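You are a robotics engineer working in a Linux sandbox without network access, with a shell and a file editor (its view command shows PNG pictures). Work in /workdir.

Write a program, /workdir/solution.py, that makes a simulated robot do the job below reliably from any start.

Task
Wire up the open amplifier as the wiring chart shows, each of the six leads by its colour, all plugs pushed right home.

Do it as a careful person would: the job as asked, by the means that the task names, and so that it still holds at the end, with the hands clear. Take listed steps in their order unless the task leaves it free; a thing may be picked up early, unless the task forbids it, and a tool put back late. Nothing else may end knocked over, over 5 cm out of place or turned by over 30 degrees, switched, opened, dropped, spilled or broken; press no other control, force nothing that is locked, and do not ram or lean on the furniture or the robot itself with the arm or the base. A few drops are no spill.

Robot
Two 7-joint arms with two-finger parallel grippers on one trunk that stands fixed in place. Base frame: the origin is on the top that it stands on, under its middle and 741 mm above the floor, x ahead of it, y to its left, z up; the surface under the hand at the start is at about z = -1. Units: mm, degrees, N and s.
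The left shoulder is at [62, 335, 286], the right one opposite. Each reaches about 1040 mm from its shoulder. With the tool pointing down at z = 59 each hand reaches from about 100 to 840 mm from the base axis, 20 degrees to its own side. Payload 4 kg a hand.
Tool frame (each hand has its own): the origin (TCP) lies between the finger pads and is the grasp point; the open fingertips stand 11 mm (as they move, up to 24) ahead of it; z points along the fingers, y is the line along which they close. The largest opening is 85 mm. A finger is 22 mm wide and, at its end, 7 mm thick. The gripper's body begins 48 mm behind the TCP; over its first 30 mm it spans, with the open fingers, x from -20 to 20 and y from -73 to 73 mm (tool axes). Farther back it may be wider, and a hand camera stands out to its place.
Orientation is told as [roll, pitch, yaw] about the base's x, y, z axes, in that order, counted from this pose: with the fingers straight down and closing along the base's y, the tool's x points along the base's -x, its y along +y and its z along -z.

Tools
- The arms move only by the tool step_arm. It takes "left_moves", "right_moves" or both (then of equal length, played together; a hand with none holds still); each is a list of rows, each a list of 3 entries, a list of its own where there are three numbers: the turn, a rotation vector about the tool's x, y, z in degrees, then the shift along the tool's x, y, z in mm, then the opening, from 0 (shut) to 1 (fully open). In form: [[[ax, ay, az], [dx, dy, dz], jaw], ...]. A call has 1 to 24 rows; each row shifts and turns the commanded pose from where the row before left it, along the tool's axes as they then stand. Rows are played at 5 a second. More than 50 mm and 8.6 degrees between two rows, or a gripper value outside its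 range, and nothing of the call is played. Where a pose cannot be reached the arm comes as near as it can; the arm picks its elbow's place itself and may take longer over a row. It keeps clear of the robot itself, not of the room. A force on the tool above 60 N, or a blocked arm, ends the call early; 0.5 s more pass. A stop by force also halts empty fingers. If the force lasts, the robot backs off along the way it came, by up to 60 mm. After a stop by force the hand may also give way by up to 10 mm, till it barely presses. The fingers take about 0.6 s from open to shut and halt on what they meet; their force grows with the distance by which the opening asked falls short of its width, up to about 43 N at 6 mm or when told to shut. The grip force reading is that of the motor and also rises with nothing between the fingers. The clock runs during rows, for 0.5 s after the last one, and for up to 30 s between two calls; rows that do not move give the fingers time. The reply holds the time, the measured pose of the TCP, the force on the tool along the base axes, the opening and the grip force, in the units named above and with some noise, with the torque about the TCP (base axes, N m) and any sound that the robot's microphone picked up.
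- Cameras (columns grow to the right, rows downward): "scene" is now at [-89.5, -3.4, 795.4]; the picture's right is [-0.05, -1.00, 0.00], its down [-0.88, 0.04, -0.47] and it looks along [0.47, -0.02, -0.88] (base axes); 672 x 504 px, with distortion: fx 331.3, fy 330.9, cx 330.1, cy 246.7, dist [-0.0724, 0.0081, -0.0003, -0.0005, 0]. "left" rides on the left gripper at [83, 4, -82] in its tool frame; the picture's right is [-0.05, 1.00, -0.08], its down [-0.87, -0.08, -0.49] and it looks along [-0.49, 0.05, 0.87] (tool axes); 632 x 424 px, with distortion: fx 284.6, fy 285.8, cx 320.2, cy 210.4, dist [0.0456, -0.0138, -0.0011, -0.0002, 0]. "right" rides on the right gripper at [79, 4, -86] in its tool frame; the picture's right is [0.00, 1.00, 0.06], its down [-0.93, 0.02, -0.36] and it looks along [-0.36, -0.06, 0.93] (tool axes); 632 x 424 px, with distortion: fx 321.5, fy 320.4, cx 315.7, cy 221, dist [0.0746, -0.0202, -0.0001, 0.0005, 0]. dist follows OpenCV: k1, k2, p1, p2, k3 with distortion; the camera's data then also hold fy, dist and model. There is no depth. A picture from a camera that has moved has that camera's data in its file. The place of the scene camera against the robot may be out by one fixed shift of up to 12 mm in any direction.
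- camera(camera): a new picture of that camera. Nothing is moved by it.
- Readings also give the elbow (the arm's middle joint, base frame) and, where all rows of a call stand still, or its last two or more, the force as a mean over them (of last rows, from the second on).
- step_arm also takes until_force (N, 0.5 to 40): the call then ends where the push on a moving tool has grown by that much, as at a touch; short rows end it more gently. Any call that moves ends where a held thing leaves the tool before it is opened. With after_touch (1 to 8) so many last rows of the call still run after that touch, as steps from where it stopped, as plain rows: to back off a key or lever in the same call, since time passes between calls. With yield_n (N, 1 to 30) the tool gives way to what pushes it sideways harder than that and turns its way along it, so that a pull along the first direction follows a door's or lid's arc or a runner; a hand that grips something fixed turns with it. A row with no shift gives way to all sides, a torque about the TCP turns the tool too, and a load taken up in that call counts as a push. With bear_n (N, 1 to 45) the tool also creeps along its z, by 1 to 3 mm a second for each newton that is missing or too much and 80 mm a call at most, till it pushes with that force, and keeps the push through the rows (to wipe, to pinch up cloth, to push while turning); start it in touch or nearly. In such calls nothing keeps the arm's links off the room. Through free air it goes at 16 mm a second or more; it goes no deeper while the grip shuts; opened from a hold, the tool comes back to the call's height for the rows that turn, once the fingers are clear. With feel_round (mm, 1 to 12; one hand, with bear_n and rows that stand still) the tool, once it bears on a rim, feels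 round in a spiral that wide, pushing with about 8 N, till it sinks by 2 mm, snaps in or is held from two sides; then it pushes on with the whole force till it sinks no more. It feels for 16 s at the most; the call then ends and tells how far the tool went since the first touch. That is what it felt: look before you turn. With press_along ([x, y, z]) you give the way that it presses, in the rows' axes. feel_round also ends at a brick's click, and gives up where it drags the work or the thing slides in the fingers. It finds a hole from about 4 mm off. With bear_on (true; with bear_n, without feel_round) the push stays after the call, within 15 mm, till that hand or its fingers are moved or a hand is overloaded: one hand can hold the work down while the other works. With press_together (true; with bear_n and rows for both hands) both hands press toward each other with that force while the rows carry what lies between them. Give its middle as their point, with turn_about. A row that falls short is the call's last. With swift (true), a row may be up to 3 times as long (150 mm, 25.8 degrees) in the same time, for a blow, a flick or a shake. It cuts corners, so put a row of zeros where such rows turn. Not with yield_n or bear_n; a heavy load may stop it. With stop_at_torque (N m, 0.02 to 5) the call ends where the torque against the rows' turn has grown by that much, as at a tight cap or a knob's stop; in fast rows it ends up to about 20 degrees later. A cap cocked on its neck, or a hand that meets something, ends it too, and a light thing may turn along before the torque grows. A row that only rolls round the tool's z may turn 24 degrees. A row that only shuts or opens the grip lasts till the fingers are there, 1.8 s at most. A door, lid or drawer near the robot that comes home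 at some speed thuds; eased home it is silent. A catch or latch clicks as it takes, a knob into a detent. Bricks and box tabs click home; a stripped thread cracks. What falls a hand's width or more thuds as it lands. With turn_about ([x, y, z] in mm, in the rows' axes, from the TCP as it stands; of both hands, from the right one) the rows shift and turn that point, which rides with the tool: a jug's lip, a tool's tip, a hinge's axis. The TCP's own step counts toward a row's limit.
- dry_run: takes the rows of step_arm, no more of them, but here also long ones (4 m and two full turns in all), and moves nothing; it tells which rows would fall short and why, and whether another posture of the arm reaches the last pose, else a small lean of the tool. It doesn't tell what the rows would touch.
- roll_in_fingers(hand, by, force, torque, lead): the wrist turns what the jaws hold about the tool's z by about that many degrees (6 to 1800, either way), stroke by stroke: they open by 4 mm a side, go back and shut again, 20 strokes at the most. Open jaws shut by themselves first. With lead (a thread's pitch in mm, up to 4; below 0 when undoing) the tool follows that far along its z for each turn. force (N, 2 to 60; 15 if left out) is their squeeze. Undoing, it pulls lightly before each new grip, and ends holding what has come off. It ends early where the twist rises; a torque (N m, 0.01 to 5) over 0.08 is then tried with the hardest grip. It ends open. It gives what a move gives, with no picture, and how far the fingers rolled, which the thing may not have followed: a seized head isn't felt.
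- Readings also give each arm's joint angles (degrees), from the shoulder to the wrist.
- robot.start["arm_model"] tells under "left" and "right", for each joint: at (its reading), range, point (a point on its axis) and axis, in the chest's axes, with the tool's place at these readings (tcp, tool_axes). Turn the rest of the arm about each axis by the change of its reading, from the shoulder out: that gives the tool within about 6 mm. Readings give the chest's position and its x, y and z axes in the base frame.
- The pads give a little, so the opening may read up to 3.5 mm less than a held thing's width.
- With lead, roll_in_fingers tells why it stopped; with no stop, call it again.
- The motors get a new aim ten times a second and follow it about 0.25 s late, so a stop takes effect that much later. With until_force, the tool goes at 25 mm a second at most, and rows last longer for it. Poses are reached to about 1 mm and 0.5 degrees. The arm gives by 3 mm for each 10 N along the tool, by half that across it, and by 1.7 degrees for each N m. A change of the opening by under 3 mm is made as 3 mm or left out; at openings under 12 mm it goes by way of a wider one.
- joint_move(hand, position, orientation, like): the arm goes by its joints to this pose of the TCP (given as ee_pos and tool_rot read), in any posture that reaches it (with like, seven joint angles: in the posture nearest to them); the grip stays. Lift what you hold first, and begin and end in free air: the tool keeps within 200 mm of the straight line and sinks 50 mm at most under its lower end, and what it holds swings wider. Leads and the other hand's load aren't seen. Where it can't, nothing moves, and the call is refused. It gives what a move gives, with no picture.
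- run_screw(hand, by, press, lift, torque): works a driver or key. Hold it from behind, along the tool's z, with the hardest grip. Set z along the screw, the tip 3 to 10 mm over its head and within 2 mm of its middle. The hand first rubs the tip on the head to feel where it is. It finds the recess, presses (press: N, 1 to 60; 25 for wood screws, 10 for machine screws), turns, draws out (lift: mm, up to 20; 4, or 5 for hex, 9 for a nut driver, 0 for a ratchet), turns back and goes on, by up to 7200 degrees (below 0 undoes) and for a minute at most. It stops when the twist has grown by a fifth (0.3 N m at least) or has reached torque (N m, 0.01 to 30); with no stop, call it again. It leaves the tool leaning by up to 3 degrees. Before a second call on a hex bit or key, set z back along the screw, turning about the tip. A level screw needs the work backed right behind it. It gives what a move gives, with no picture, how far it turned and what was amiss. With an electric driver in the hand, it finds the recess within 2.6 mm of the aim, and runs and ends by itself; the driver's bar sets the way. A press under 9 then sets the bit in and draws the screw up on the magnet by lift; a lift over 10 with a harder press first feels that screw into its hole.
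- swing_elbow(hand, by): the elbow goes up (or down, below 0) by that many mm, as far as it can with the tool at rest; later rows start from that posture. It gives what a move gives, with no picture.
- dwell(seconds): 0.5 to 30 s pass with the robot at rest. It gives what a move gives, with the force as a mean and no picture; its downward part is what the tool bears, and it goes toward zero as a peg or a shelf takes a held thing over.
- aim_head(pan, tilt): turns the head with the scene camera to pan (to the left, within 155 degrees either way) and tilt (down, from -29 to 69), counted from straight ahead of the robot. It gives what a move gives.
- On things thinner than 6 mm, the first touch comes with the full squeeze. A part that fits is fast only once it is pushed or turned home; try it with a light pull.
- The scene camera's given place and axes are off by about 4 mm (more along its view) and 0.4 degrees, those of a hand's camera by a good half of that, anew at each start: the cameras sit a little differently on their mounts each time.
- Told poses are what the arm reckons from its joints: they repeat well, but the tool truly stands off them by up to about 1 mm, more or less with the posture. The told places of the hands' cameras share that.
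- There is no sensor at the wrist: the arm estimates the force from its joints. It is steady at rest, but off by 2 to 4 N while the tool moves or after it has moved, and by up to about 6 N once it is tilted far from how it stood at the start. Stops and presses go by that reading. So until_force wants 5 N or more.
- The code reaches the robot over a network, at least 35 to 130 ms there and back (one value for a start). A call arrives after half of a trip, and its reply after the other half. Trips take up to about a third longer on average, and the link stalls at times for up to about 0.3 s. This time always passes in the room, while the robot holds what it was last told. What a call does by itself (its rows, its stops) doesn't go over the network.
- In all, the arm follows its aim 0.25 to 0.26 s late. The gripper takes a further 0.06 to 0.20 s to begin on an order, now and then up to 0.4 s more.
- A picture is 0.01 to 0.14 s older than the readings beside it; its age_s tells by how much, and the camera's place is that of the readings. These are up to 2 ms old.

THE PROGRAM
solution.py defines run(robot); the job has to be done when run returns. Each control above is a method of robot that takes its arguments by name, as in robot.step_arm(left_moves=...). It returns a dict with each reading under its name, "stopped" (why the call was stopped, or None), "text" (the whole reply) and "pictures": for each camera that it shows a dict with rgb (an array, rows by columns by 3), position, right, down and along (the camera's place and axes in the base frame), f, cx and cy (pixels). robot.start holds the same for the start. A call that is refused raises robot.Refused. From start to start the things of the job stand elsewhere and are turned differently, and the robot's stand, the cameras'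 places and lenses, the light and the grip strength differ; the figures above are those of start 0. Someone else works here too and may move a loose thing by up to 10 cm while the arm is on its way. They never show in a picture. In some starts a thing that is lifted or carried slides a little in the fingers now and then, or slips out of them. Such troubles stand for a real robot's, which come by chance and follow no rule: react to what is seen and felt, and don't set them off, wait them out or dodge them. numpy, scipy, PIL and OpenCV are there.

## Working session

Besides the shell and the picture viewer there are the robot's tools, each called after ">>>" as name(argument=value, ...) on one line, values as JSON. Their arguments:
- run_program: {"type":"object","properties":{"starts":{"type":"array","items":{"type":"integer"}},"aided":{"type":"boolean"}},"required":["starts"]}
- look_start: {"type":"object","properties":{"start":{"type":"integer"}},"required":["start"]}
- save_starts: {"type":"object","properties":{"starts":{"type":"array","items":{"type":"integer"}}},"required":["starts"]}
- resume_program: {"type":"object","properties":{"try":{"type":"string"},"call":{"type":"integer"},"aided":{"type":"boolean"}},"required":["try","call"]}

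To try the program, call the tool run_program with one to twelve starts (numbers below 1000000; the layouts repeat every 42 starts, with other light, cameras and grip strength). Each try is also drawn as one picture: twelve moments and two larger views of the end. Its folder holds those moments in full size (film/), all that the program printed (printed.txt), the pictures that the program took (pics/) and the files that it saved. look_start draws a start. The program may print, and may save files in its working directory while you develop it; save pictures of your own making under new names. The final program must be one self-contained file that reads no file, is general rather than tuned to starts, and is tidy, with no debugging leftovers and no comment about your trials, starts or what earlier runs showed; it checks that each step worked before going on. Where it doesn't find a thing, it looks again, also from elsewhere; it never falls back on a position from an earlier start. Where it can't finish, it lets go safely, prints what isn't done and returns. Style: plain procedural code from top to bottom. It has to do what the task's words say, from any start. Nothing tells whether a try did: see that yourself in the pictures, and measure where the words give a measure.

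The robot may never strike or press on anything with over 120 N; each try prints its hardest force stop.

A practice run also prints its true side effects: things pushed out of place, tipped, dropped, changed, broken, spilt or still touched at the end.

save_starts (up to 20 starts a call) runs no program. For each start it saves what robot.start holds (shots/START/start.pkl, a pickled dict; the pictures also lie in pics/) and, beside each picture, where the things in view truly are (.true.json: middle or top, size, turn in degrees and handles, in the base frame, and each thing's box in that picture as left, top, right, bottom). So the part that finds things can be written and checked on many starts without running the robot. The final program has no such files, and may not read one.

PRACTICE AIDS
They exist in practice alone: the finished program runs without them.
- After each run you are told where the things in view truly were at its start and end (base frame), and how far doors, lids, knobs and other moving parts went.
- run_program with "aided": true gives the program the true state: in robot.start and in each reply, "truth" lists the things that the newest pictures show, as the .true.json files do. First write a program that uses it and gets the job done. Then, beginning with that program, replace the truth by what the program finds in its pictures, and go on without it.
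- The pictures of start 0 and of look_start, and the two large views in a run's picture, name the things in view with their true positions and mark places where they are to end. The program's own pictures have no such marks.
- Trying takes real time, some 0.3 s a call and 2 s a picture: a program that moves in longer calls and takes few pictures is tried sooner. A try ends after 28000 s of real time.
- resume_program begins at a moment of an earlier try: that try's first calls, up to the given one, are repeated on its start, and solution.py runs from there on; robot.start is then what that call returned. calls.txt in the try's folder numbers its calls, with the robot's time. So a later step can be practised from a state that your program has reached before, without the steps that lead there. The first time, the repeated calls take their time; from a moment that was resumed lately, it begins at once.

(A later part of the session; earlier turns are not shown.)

View /tmp/m.png

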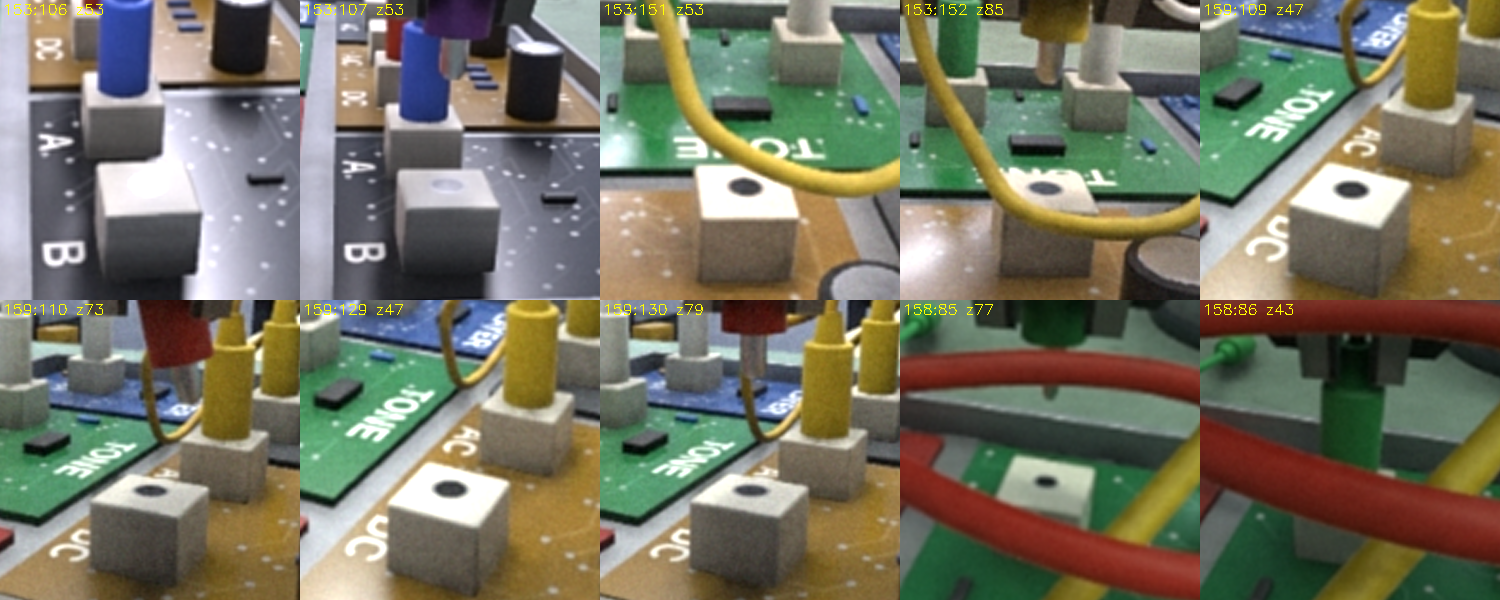

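```bash
cd /workdir && wc -l src/*.py && cat src/00_head.py src/10_arm.py
```

```text
  122 src/00_head.py
  245 src/10_arm.py
  221 src/20_move.py
  446 src/30_see.py
  352 src/40_plan.py
  562 src/50_job.py
 1948 total
"""Wire up the open amplifier as its wiring chart shows.

The hand cameras survey the amplifier, read the chart and find the leads, which are then wired in the order in which the
finished ones stand least in the way.  A plug that lies on the bench is taken with the hand leaning toward its cord, so
that a quarter turn stands it upright over its socket; where that grip is out of reach, the plug or its whole lead is
first laid down in a better place.  The pin feels for the hole, and the plug is pushed until it snaps and then pressed
right home by its back end.  It counts as home while the pictures show it in its socket with no gap under it.
Lengths are in mm, joint angles and leans in degrees, other angles in radians.
"""
from types import SimpleNamespace

import cv2
import numpy as np
from scipy import ndimage
from scipy.optimize import least_squares, linear_sum_assignment
from scipy.spatial.transform import Rotation

HANDS = ("right", "left")
UP = np.array([0.0, 0.0, 1.0])
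TOOL_DOWN = np.diag([-1.0, 1.0, -1.0])
FULL_GAP = 85.0
FINGERTIP = 23.5
PAD_HALF_WIDTH = 11.0
GRIP_DEPTH = 5.6

# The amplifier at its nominal size, from its middle: (toward its back, toward its left); heights are above the bench.
SOCKET_NAMES = ("PLAYER OUT", "TONE IN", "TONE OUT", "POWER IN", "POWER DC", "POWER A", "POWER B",
                "MAINS AC", "SUPPLY AC", "SUPPLY DC", "SPEAKERS A", "SPEAKERS B")
SOCKETS = np.array([(-60, 120), (-60, 56), (-60, 10), (-72, -46), (-28, -46), (-60, -88), (-60, -130),
                    (28, 85), (28, 25), (28, -25), (28, -83), (28, -127)], float)
JACK_SOCKETS = (0, 1, 2, 3)
SOCKET_HEIGHT = 44.0
CASE_HALF = np.array([105.0, 160.0])
BOARDS = (((-95, -5, 90, 150), (50, 70, 135)), ((-95, -5, -15, 80), (35, 110, 60)),
          ((-95, -5, -150, -25), (140, 35, 35)), ((5, 95, 60, 150), (80, 80, 85)),
          ((5, 95, -50, 50), (130, 95, 35)), ((5, 95, -150, -60), (40, 42, 50)))
CASE_PARTS = (((-105, 105, -160, 160), 36), ((-117, -105, -140, -50), 27), ((37, 93, 84, 142), 65),
              ((63, 79, 31, 47), 51), ((63, 79, -47, -31), 51))
# The chart draws the amplifier to scale; this is its sheet in the same measure.
CHART_SHEET = (-110, 135, -175, 175)

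# A plug at its nominal size.  Its place is the middle of the face that the pin stands on, its axis points along the pin.
PLUG_RADIUS = 6.4
PLUG_BODY = 25.0
PLUG_SLEEVE = 7.5
CORD_RADIUS = 1.5
CORD_LENGTH = 212.0
HANG_LENGTH = 240.0
# The loop of a lead that is plugged in may stand or flop this far from the line between its plugs.
LOOP_RADIUS = 84.0

# All that the program knows of the robot and the bench.
W = SimpleNamespace()


# ---------------------------------------------------------------- geometry

def unit(v):
    v = np.asarray(v, float)
    return v / np.maximum(np.linalg.norm(v, axis=-1, keepdims=True), 1e-9)


def norm(v):
    return np.linalg.norm(v, axis=-1)


def turn(axis, angle):
    """Rotation matrices about one axis by an array of angles."""
    k = np.cross(np.eye(3), axis)
    angle = np.asarray(angle, float)[..., None, None]
    return np.eye(3) + np.sin(angle) * k + (1 - np.cos(angle)) * (k @ k)


def rotvec(R):
    return Rotation.from_matrix(R).as_rotvec()


def heading(angle):
    return np.stack([np.cos(angle), np.sin(angle), np.zeros(np.shape(angle))], -1)


def at_height(xy, z):
    xy = np.asarray(xy, float)[..., :2]
    return np.concatenate([xy, np.broadcast_to(z, xy.shape[:-1])[..., None]], -1)


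def grid(*axes):
    return np.stack(np.meshgrid(*axes, indexing="ij"), -1).astype(float)


def in_box(xy, box, margin=0.0):
    return ((xy[..., 0] > box[0] - margin) & (xy[..., 0] < box[1] + margin)
            & (xy[..., 1] > box[2] - margin) & (xy[..., 1] < box[3] + margin))


def segment_distance(points, a, b):
    a, b = np.asarray(a, float), np.asarray(b, float)
    t = np.clip((points - a) @ (b - a) / max((b - a) @ (b - a), 1e-9), 0, 1)
    return norm(points - a - t[..., None] * (b - a))


def disc(radius):
    size = 2 * int(round(radius)) + 1
    return cv2.getStructuringElement(cv2.MORPH_ELLIPSE, (size, size))


def from_amp(xy, height):
    """Base-frame points of nominal places on the amplifier."""
    return W.scale * at_height(xy, height) @ turn(UP, W.amp_yaw).T + at_height(W.amp_middle, W.bench)


def to_amp(points):
    return (np.asarray(points)[..., :2] - W.amp_middle) @ turn(UP, W.amp_yaw)[:2, :2] / W.scale


def socket_top(socket):
    return from_amp(SOCKETS[socket], SOCKET_HEIGHT)


def off_case(points):
    """How far points lie outside the amplifier's outline."""
    return W.scale * norm(np.maximum(np.abs(to_amp(points)) - CASE_HALF, 0))


# ---------------------------------------------------------------- the arms' kinematics

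def arm_model(start, hand):
    told = start["arm_model"][hand]
    arm = SimpleNamespace(at=np.array(told["at"]), axes=unit(told["axis"]), tool=np.array(told["tool_axes"]).T,
                          points=np.vstack([told["point"], told["tcp"]]) + start["chest position"])
    arm.low, arm.high = np.array(told["range"]).T + [[7, 7, 7, 16, 7, 6, 7], [-7, -7, -7, -4, -7, -6, -7]]
    arm.signs = np.array([np.sign(arm.axes[i] @ (arm.points[i + 1] - arm.points[i])) for i in (0, 2, 4, 6)])
    upright, _, arm.upright_tool = forward(arm, np.zeros(7))
    arm.shoulder = np.array([upright[0, 0], upright[0, 1], upright[1, 2]])
    arm.lengths = np.diff(upright[1::2, 2])
    return arm


def forward(arm, q):
    """Points on the seven joints and the TCP, the joints' axes and the tool's axes, for an array of postures."""
    q = np.asarray(q, float)
    R = np.broadcast_to(np.eye(3), q.shape[:-1] + (3, 3))
    points, axes = [np.broadcast_to(arm.points[0], q.shape[:-1] + (3,))], []
    for i in range(7):
        axes.append(R @ arm.axes[i])
        R = R @ turn(arm.axes[i], np.radians(q[..., i] - arm.at[i]))
        points.append(points[-1] + R @ (arm.points[i + 1] - arm.points[i]))
    return np.stack(points, -2), np.stack(axes, -2), R @ arm.tool


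def inverse(arm, p, R, swing):
    """Postures for an array of poses, with the elbow swung by that angle from its highest place."""
    upper, fore, hand = arm.lengths
    wrist = p - hand * R[..., 2] - arm.shoulder
    reach = np.clip(norm(wrist), 120, upper + fore - 0.1)[..., None]
    out = unit(wrist)
    high = unit(UP - out * out[..., 2:])
    side = high * np.cos(swing) + np.cross(out, high) * np.sin(swing)
    along = (upper ** 2 + reach ** 2 - fore ** 2) / (2 * reach)
    elbow = along * out + np.sqrt(upper ** 2 - along ** 2) * side
    frame, q = np.eye(3), []
    for link in (elbow / upper, (reach * out - elbow) / fore, R[..., 2]):
        local = np.einsum("...ji,...j->...i", frame, link)
        q += [np.arctan2(local[..., 1], local[..., 0]), np.arccos(np.clip(local[..., 2], -1, 1))]
        frame = frame @ turn(UP, q[-2]) @ turn([0.0, 1.0, 0.0], q[-1])
    rest = np.swapaxes(frame, -1, -2) @ R @ arm.upright_tool.T
    q = np.degrees(np.stack(q + [np.arctan2(rest[..., 1, 0], rest[..., 0, 0])], -1))
    q[..., ::2] *= arm.signs
    return q


def other(hand):
    return HANDS[1 - HANDS.index(hand)]


def joints(hand):
    return np.array(W.reading[hand + "_joint angles"])


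def measured_pose(hand):
    R = Rotation.from_euler("xyz", W.reading[hand + "_tool_rot"], degrees=True).as_matrix() @ TOOL_DOWN
    return np.array(W.reading[hand + "_ee_pos"]), R


def rest_posture(hand):
    """Folded up beside the work."""
    return np.array([-12, -8, 0, 76, 0, 106, 120] if hand == "right" else [-35, -8, 0, 76, 0, 106, -120], float)


# ---------------------------------------------------------------- clearances

CELL = 2.0
MAP_CORNER = np.array([-300.0, -800.0])
MAP_XY = grid(np.arange(560), np.arange(950)) * CELL + MAP_CORNER
MAST = (((0, 0, 0), (0, 0, 50), 50), ((-80, 0, 100), (45, 0, 100), 36), ((0, 0, 100), (-140, 0, 800), 30),
        ((-130, 0, 800), (-110, 0, 820), 80))
ROBOT_PARTS = (((-135, 79, -27, 27), 115), ((-150, 15, -27, 27), 800), ((-10, 118, 262, 398), 25),
               ((-10, 118, -398, -262), 25))


def cells(points):
    index = np.rint((np.asarray(points)[..., :2] - MAP_CORNER) / CELL).astype(int)
    return np.clip(index[..., 0], 0, MAP_XY.shape[0] - 1), np.clip(index[..., 1], 0, MAP_XY.shape[1] - 1)


def update_heights():
    """Maps of how high things stand above the bench: as they are, and widened for the hand and for the arm."""
    height = np.where(W.clutter, 40, 0).astype(np.float32)
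    for foot, top in (((0, 0), 115), (W.arm["left"].shoulder[:2], 340), (W.arm["right"].shoulder[:2], 340)):
        height[norm(MAP_XY - foot) < 55] = top
    for box, top in ROBOT_PARTS:
        height = np.maximum(height, top * in_box(MAP_XY, box), dtype=np.float32)
    local = to_amp(MAP_XY)
    near = in_box(local, CASE_PARTS[0][0], 60)
    local, tops, loops = local[near], height[near], np.zeros(near.sum())
    for box, top in CASE_PARTS:
        tops[in_box(local, box)] = top * W.scale
    for socket, place in enumerate(SOCKETS):
        tops[np.abs(local - place).max(-1) < 9.5] = SOCKET_HEIGHT * W.scale
        if socket in W.seated:
            tops[norm(local - place) < 7] = (SOCKET_HEIGHT + PLUG_BODY) * W.scale
            tops[norm(local - place) < 4] = (SOCKET_HEIGHT + PLUG_BODY + PLUG_SLEEVE + 2) * W.scale
    for colour in set(W.seated.values()):
        ends = [SOCKETS[socket] for socket in W.seated if W.seated[socket] == colour]
        away = segment_distance(local, ends[0], ends[-1]) / LOOP_RADIUS
        dome = SOCKET_HEIGHT + PLUG_BODY + PLUG_SLEEVE + LOOP_RADIUS * np.sqrt(np.maximum(1 - away ** 2, 0))
        loops = np.maximum(loops, W.scale * dome * (away < 0.2 + 0.3 * len(ends)))
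    height[near] = tops
    behind, beside = np.moveaxis((MAP_XY - W.chart.foot) @ turn(UP, W.chart.yaw)[:2, :2], -1, 0)
    half_width = CHART_SHEET[3] * W.chart.scale + 4
    stands = (behind > -4) & ((np.abs(beside) < half_width) | (beside < -half_width - 200))
    height[stands] = np.minimum(10 + (behind[stands] + 4) / np.tan(W.chart.lean), 275)
    height[behind > 190] = 2000
    W.heights = [cv2.dilate(height, disc(reach / CELL)) for reach in (2, 8, 46)]
    W.loops = np.zeros_like(height)
    W.loops[near] = loops


def box_points(x, y, z, spacing):
    """Points on the faces of a box that is given by its three ranges."""
    axes = [np.linspace(a, b, max(2, int(np.ceil(abs(b - a) / spacing)) + 1)) for a, b in (x, y, z)]
    inner = np.zeros([len(a) for a in axes], bool)
    inner[1:-1, 1:-1, 1:-1] = True
    return grid(*axes)[~inner]


def hand_points(hand, gap):
    """Points on the two fingertips and on the rest of the hand, in the tool's frame."""
    half = gap / 2
    tip = np.vstack([box_points((-11, 11), (half, half + 7), (18, FINGERTIP), 6),
                     box_points((-11, 11), (half, half + 12), (-11, 14), 8)])
    links = np.vstack([box_points((-16, 16), (half + 3, half + 24), (-34, -16), 16),
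                       box_points((-19, 19), (7, 54 + half / 2), (-78, -50), 16)])
    x, y, z = W.camera_mount[hand]
    ring = grid(np.radians(np.arange(0, 360, 24)), (-98, -116, -134, -152, -175, -200)).reshape(-1, 2)
    body = [links, links * [1, -1, 1], 39 * heading(ring[:, 0]) + ring[:, 1:] * UP,
            box_points((-56, -40), (-16, 16), (-120, -77), 16), box_points((56, 72), (-46, 46), (-165, -128), 16),
            box_points((x - 10, x + 14), (y - 20, y + 20), (z - 22, z + 5), 14)]
    return np.vstack([tip, tip * [1, -1, 1]]), np.vstack(body)


def hand_clearance(hand, p, R, gap):
    """For an array of poses: the free height under the fingertips (the bare bench aside), under the rest of the hand,
    and over the loops of the leads that are plugged in."""
    tips, body = (p[:, None] + points @ np.swapaxes(R, 1, 2) - W.bench * UP for points in hand_points(hand, gap))
    under = W.heights[0][cells(tips)]
    whole = np.concatenate([tips[:, ::8], body], 1)
    return ((tips[..., 2] - np.where(under > 0, under, -100)).min(1), (body[..., 2] - W.heights[1][cells(body)]).min(1),
            (whole[..., 2] - W.loops[cells(whole)]).min(1))


def depth_in_loops(hand, p, R):
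    """For an array of poses: how deep the hand is, on the mean, among the loops that it could catch on."""
    body = p[:, None] + hand_points(hand, 2 * PLUG_RADIUS)[1] @ np.swapaxes(R, 1, 2) - W.bench * UP
    return np.maximum(W.loops[cells(body)] - body[..., 2], 0).mean(1)


def arm_balls(points):
    """Middles and radii of balls along the arm, from the upper arm to the fingers."""
    links = ((1, 3, 0.5, 50), (1, 3, 0.75, 50), (1, 3, 1.0, 55), (3, 5, 0.25, 48), (3, 5, 0.5, 45), (3, 5, 0.75, 45),
             (5, 7, 0.0, 52), (5, 7, 0.2, 44), (5, 7, 0.38, 42), (5, 7, 0.55, 58), (5, 7, 0.78, 56), (5, 7, 1.0, 24))
    balls = np.stack([points[..., a, :] * (1 - t) + points[..., b, :] * t for a, b, t, _ in links], -2)
    return balls, np.array([link[3] for link in links])


def robot_gaps(hand, points, other_posture):
    """How far each ball of the arm is from the mast, from the other arm and from the arm's own base."""
    balls, radii = arm_balls(points)
    far = forward(W.arm[other(hand)], other_posture)[0]
    rods = MAST + ((far[0] * [1, 1, 0], far[1], 70), (far[1], far[3], 70), (far[3], far[5], 50), (far[5], far[7], 75))
    gaps = np.min([segment_distance(balls, a, b) - radius for a, b, radius in rods], 0)
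    shoulder = W.arm[hand].shoulder
    gaps[..., 5:] = np.minimum(gaps[..., 5:], segment_distance(balls[..., 5:, :], shoulder * [1, 1, 0], shoulder) - 55)
    return gaps - radii


def arm_clearance(hand, q, other_posture):
    """The least distance of the arm from the robot and from the room, for an array of postures."""
    points = forward(W.arm[hand], q)[0]
    balls, radii = arm_balls(points)
    above = (balls[..., 2] - W.bench - W.heights[2][cells(balls)] - 0.6 * radii)[..., :9]
    beside = balls[..., 1] - min(W.arm["right"].shoulder[1] - 110, W.amp_middle[1] - 650)
    return np.min([gaps.min(-1) for gaps in (robot_gaps(hand, points, other_posture), above, beside)], 0)


def postures(hand, p, R):
    """The best posture for each pose and its cost, which is infinite where there is no clear one."""
    arm = W.arm[hand]
    best, least = np.zeros((len(p), 7)), np.full(len(p), np.inf)
    for swing in (0.0, 0.35, -0.35, 0.7, -0.7):
        todo = np.flatnonzero(least > 2 * abs(swing) + 0.3)
        q = inverse(arm, p[todo], R[todo], swing)
        room = np.minimum(q - arm.low, arm.high - q).min(-1)
        todo, q, room = todo[room > 0], q[room > 0], room[room > 0]
        clear = arm_clearance(hand, q, rest_posture(other(hand)))
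        cost = (2 * abs(swing) + 2 * np.maximum(1 - room / 12, 0) + 2 * np.maximum(1 - clear / 40, 0)
                + 2 * np.maximum(1 - q[:, 5] / 20, 0) + np.where(clear > 8, 0, np.inf))
        better = cost < least[todo]
        best[todo[better]], least[todo[better]] = q[better], cost[better]
    return best, least


def stand_off(p, R):
    """Where the hand comes from, and goes back to, when it works at a pose."""
    return p - 40 * R[..., 2] + 30 * UP


def rate_poses(hand, p, R, gap):
    """Postures and costs of poses at the work: the arm reaches them from their stand-offs, and the hand is clear."""
    q, cost = postures(hand, p, R)
    for ok in np.array_split(np.flatnonzero(np.isfinite(cost)), 1 + len(p) // 2000):
        tips, body, _ = hand_clearance(hand, p[ok], R[ok], gap)
        cost[ok] += np.where((tips > 0) & (body > 3), 2 * np.maximum(1 - body / 18, 0), np.inf)
        ok = ok[np.isfinite(cost[ok])]
        back = stand_off(p[ok], R[ok])
        back_q, back_cost = postures(hand, back, R[ok])
        clear = (np.abs(back_q - q[ok]).max(-1) < 100) & (np.minimum(*hand_clearance(hand, back, R[ok], gap)[:2]) > 0)
        cost[ok] += np.where(clear, 0.3 * back_cost + 1.3 * np.sqrt(depth_in_loops(hand, p[ok], R[ok])), np.inf)
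    return q, cost


def grip_pose(point, axis, side, lean, flip=1.0):
    """Tool poses that pinch a rod at a point with the corners of the pads.

    The hand stands on the given side of the rod and leans back from square by the given angle, away from where the
    axis points.  With flip = 1 its camera is on the side that the axis points to.
    """
    lean = np.radians(np.asarray(lean, float))[..., None]
    z = np.sin(lean) * axis - np.cos(lean) * side
    across = np.cos(lean) * axis + np.sin(lean) * side
    x = np.asarray(flip)[..., None] * across
    slant = np.maximum(np.abs(lean), 1e-3)
    chord_middle = (np.minimum(GRIP_DEPTH / np.tan(slant), 2 * PAD_HALF_WIDTH) - GRIP_DEPTH * np.tan(slant)) / 2
    way = np.where(lean < 0, -1, 1)
    corner = point - way * chord_middle * axis - GRIP_DEPTH * side
    return corner + way * PAD_HALF_WIDTH * across - FINGERTIP * z, np.stack([x, np.cross(z, x), z], -1)


def tip_height(p, R):
    return p[..., 2] + FINGERTIP * R[..., 2, 2] - PAD_HALF_WIDTH * np.abs(R[..., 2, 0]) - W.bench


def pick_pose(point, axis, lean, flip=1.0):
    """Tool poses that pinch a lead from above, as deeply as the bench allows."""
    side = unit(UP - axis * axis[..., 2:])
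    p, R = grip_pose(point, axis, side, lean, flip)
    return p + np.maximum(0.8 - tip_height(p, R), 0)[..., None] * side / side[..., 2:], R
```

```bash
cd /workdir && cat src/20_move.py
```

```text
# ---------------------------------------------------------------- moving

# A greater force than this on a hand in the air means that a cord has caught.
SNAG_FORCE = 9.0


def order(control, **arguments):
    """One call to the robot.  Keeps its readings and sounds, and tells whether it ran through."""
    W.reading = control(**arguments)
    W.sounds += " " + str(W.reading.get("heard", ""))
    return not W.reading["stopped"]


def heard(sound):
    """Whether this sound has come since it was last asked for."""
    came, W.sounds = sound in W.sounds, W.sounds.replace(sound, "")
    return came


def rows_along(hand, poses, stride, most_turn=8.3):
    rows = []
    p, R = measured_pose(hand)
    for next_p, next_R in poses:
        spin = rotvec(R.T @ next_R)
        count = max(1, int(np.ceil(max(norm(next_p - p) / stride, np.degrees(norm(spin)) / most_turn))))
        for i in range(count):
            axes = R @ Rotation.from_rotvec(spin * i / count).as_matrix()
            rows.append([np.degrees(spin / count).tolist(), ((next_p - p) @ axes / count).tolist(),
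                         W.gap[hand] / FULL_GAP])
        p, R = next_p, next_R
    return rows


def in_reach(hand, poses):
    try:
        return "fall short" not in W.robot.dry_run(**{hand + "_moves": rows_along(hand, poses, 1000, 180)})["text"]
    except W.robot.Refused:
        return False


def force_on(hand):
    return np.array(W.reading[hand + "_contact_force"])


def miss(hand, pose):
    """How far the hand is from a pose, a degree counting as two millimetres."""
    p, R = measured_pose(hand)
    return norm(pose[0] - p) + 2 * np.degrees(norm(rotvec(R.T @ pose[1])))


def follow(hand, poses, stride=40.0, **stops):
    rows = rows_along(hand, poses, stride)
    return (all(order(W.robot.step_arm, **{hand + "_moves": rows[i:i + 24]}, **stops) for i in range(0, len(rows), 24))
            and ("out of reach" not in W.reading["text"] or miss(hand, poses[-1]) < 8))


def feel_along(hand, poses):
    """Follows a close run of poses, unless a force stops it twice in one place.  Gives the number of poses passed."""
    passed, stops = 0, []
    while not follow(hand, poses[passed:], until_force=SNAG_FORCE + 2 * len(stops)):
        passed = min(1 + int(np.argmin([miss(hand, pose) for pose in poses])), len(poses) - 1)
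        if not W.reading["stopped"] or len(stops) > 2 or any(miss(hand, stop) < 20 for stop in stops):
            return passed
        stops.append(measured_pose(hand))
    return len(poses)


def shift(hand, by, stride=20.0, **stops):
    p, R = measured_pose(hand)
    return follow(hand, [(p + by, R)], stride, **stops)


def come_down(hand, p, R, rises):
    """Comes down over a pose in short steps, each of which takes out the error that the last one left."""
    return all(follow(hand, [(p + rise * UP, R)], 15.0) for rise in rises)


def set_gap(hand, gap):
    W.gap[hand] = gap
    order(W.robot.step_arm, **{hand + "_moves": [[[0, 0, 0], [0, 0, 0], gap / FULL_GAP]]})
    return W.reading[hand + "_finger_gap"]


def free_room(hand, q):
    """For an array of postures: the clearance of the arm, the free height under the hand and that over the loops."""
    points, _, R = forward(W.arm[hand], q)
    tips, body, loops = hand_clearance(hand, points[:, -1], R, max(W.gap[hand], 13))
    return np.stack([arm_clearance(hand, q, joints(other(hand))),
                     np.min([tips, body, tip_height(points[:, -1], R)], 0), loops], 1)


def joint_path(hand, goal):
    """A clear run of postures from the present one to the goal, found by growing a random tree from each; or None."""
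    arm, ends = W.arm[hand], np.array([joints(hand), goal])
    room_at_ends = free_room(hand, ends) - 3

    def clear_part(a, b):
        path = np.linspace(a, b, 2 + int(np.abs(b - a).max() / 4))
        away = np.maximum(np.abs(path[:, None] - ends).max(-1, keepdims=True) - 15, 0)
        clear = (free_room(hand, path) > np.minimum((6, 30, 5), (room_at_ends + 0.5 * away).min(1))).all(1)
        return path[np.argmin(np.r_[clear[1:], False])]

    def grow(tree, target):
        branch = min(tree, key=lambda branch: norm((branch[-1] - target) * (3, 3, 2, 2, 1, 1, 0.5)))
        tree.append(branch + [clear_part(branch[-1], target)])
        return tree[-1][-1]

    trees = [[ends[0]]], [[ends[1]]]
    for attempt in range(500):
        target = ends[0] + W.random.random() * (goal - ends[0]) + W.random.normal(size=7) * min(2 * attempt, 45)
        tip = grow(trees[attempt % 2], np.clip(target, arm.low, arm.high) if attempt else goal)
        if np.allclose(grow(trees[1 - attempt % 2], tip), tip):
            ahead, path = trees[0][-1][1:] + trees[1][-1][-2::-1], [ends[0]]
            while ahead:
                far = max(i for i, q in enumerate(ahead) if not i or np.allclose(clear_part(path[-1], q), q))
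                path, ahead = path + [ahead[far]], ahead[far + 1:]
            return path
    return None


def swing_to(hand, start, q, goal=None):
    """Moves by the joints, in legs that are so short that the tool stays near a straight line."""
    points, _, R = forward(W.arm[hand], np.linspace(start, q, 12))
    track = points[:, -1]
    if segment_distance(track, track[0], track[-1]).max() > 130 or track[:, 2].min() < track[[0, -1], 2].min() - 30:
        return swing_to(hand, start, (start + q) / 2) and swing_to(hand, (start + q) / 2, q, goal)
    poses = list(zip(track, R))[1:-1] + [goal or (track[-1], R[-1])]
    angles = Rotation.from_matrix(poses[-1][1] @ TOOL_DOWN).as_euler("xyz", degrees=True)
    try:
        return order(W.robot.joint_move, hand=hand, position=poses[-1][0].tolist(), orientation=angles.tolist(),
                     like=q.tolist())
    except W.robot.Refused:
        return in_reach(hand, poses) and follow(hand, poses)


def travel(hand, q, goal=None):
    """Brings an empty hand to a posture, or to a pose in about that posture."""
    path = joint_path(hand, q)
    return path is not None and all(swing_to(hand, a, b, goal if b is path[-1] else None)
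                                    for a, b in zip(path, path[1:]))


def go_to(hand, p, R):
    """Brings an empty hand to a pose, with the other arm out of the way."""
    q, cost = postures(hand, p[None], R[None])
    return bool(np.isfinite(cost[0])) and rest(other(hand)) and travel(hand, q[0], (p, R))


def rest(hand):
    return np.abs(joints(hand) - rest_posture(hand)).max() < 12 or travel(hand, rest_posture(hand))


def carry_path(hand, held, stations, goal_q, bulge):
    """Postures and poses that take a held point through stations, each a place and a share of the turn to goal_q.

    The place is kept to, the turn only as far as the joints allow.
    """
    arm, start = W.arm[hand], joints(hand)
    q, path, poses = start, [], []
    for (a, done), (b, due) in zip(stations, stations[1:]):
        count = int(np.ceil(max(norm(b - a) / 30, (due - done) * np.abs(goal_q - start).max() / 6, 1)))
        for t in np.linspace(0, 1, count + 1)[1:]:
            place, share = a + t * (b - a), done + t * (due - done)
            wanted = forward(arm, start + share * (goal_q - start) + np.sin(np.pi * share) * bulge)[2]
            for _ in range(3):
                points, axes, R = forward(arm, q)
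                tip = points[-1] + R @ held
                slopes = np.hstack([np.cross(axes, tip - points[:-1]), 60 * axes]).T
                miss = np.r_[place - tip, 60 * rotvec(wanted @ R.T)]
                for _ in range(2):
                    next_q = q + np.degrees(slopes.T @ np.linalg.solve(slopes @ slopes.T + 40 * np.eye(6), miss))
                    slopes = slopes * ((next_q > arm.low - 2) & (next_q < arm.high + 2))
                q = np.clip(next_q, arm.low - 2, arm.high + 2)
            path.append(q)
            poses.append((place - R @ held, R))
    return np.array(path), poses


def plan_carry(hand, held, stations, goal_q, goal_R):
    """Poses that bring a held point through stations and the tool to goal_R, or None where the arm can't do it."""
    for attempt in range(6):
        path, poses = carry_path(hand, held, stations, goal_q, W.random.normal(size=7) * min(10 * attempt, 22))
        room = free_room(hand, path)[:, :2]
        if norm(rotvec(poses[-1][1].T @ goal_R)) < 0.1 and (room > np.minimum(room[[0, -1]].min(0) - 3, 5)).all():
            poses[-1] = (stations[-1][0] - goal_R @ held, goal_R)
            if in_reach(hand, poses[::-(1 + len(poses) // 23)][::-1]):
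                return poses
    return None


def ways_out(hand, p, R):
    """Places clear of the work to which the hand can go straight from a pose, those right behind it first."""
    ends = []
    for way in unit(grid((0.1, 0.7, 2.0), (0, 0.6, -0.6)).reshape(-1, 2) @ [UP, R[:, 1]] - R[:, 2]):
        line = p + np.arange(20, 241, 20)[:, None] * way
        turned = np.tile(R, (len(line), 1, 1))
        q, cost = postures(hand, line, turned)
        tips, body, loops = hand_clearance(hand, line, turned, W.gap[hand])
        open_way = np.isfinite(cost) & (np.abs(q - joints(hand)).max(1) < 100) & (np.minimum(tips, body) > 0)
        out = np.logical_and.accumulate(open_way) & (loops > 0) & (tip_height(line, turned) > 90)
        ends += [line[out.argmax()]] if out.any() else []
    return ends


def withdraw(hand):
    """Takes an open hand back from the work.  Where a cord catches on it, it goes in again, works the fingers to shed
    the cord and tries another way."""
    p, R = measured_pose(hand)
    clear_of_plug = p - 25 * R[:, 2] + 4 * UP
    feel_along(hand, [(clear_of_plug, R)])
    for end in ways_out(hand, clear_of_plug, R) + [stand_off(p, R) + rise * UP for rise in (120, 80, 40, 0)]:
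        if in_reach(hand, [(end, R)]):
            if feel_along(hand, [(end, R)]):
                return
            slack = 0.7 * clear_of_plug + 0.3 * measured_pose(hand)[0]
            follow(hand, [(slack, R)], 16.0)
            set_gap(hand, 8.0)
            set_gap(hand, max(gap for gap in (opening(), 45, 65, FULL_GAP)
                              if gap == opening() or np.min(hand_clearance(hand, slack[None], R[None], gap)[:2]) > 0))
```

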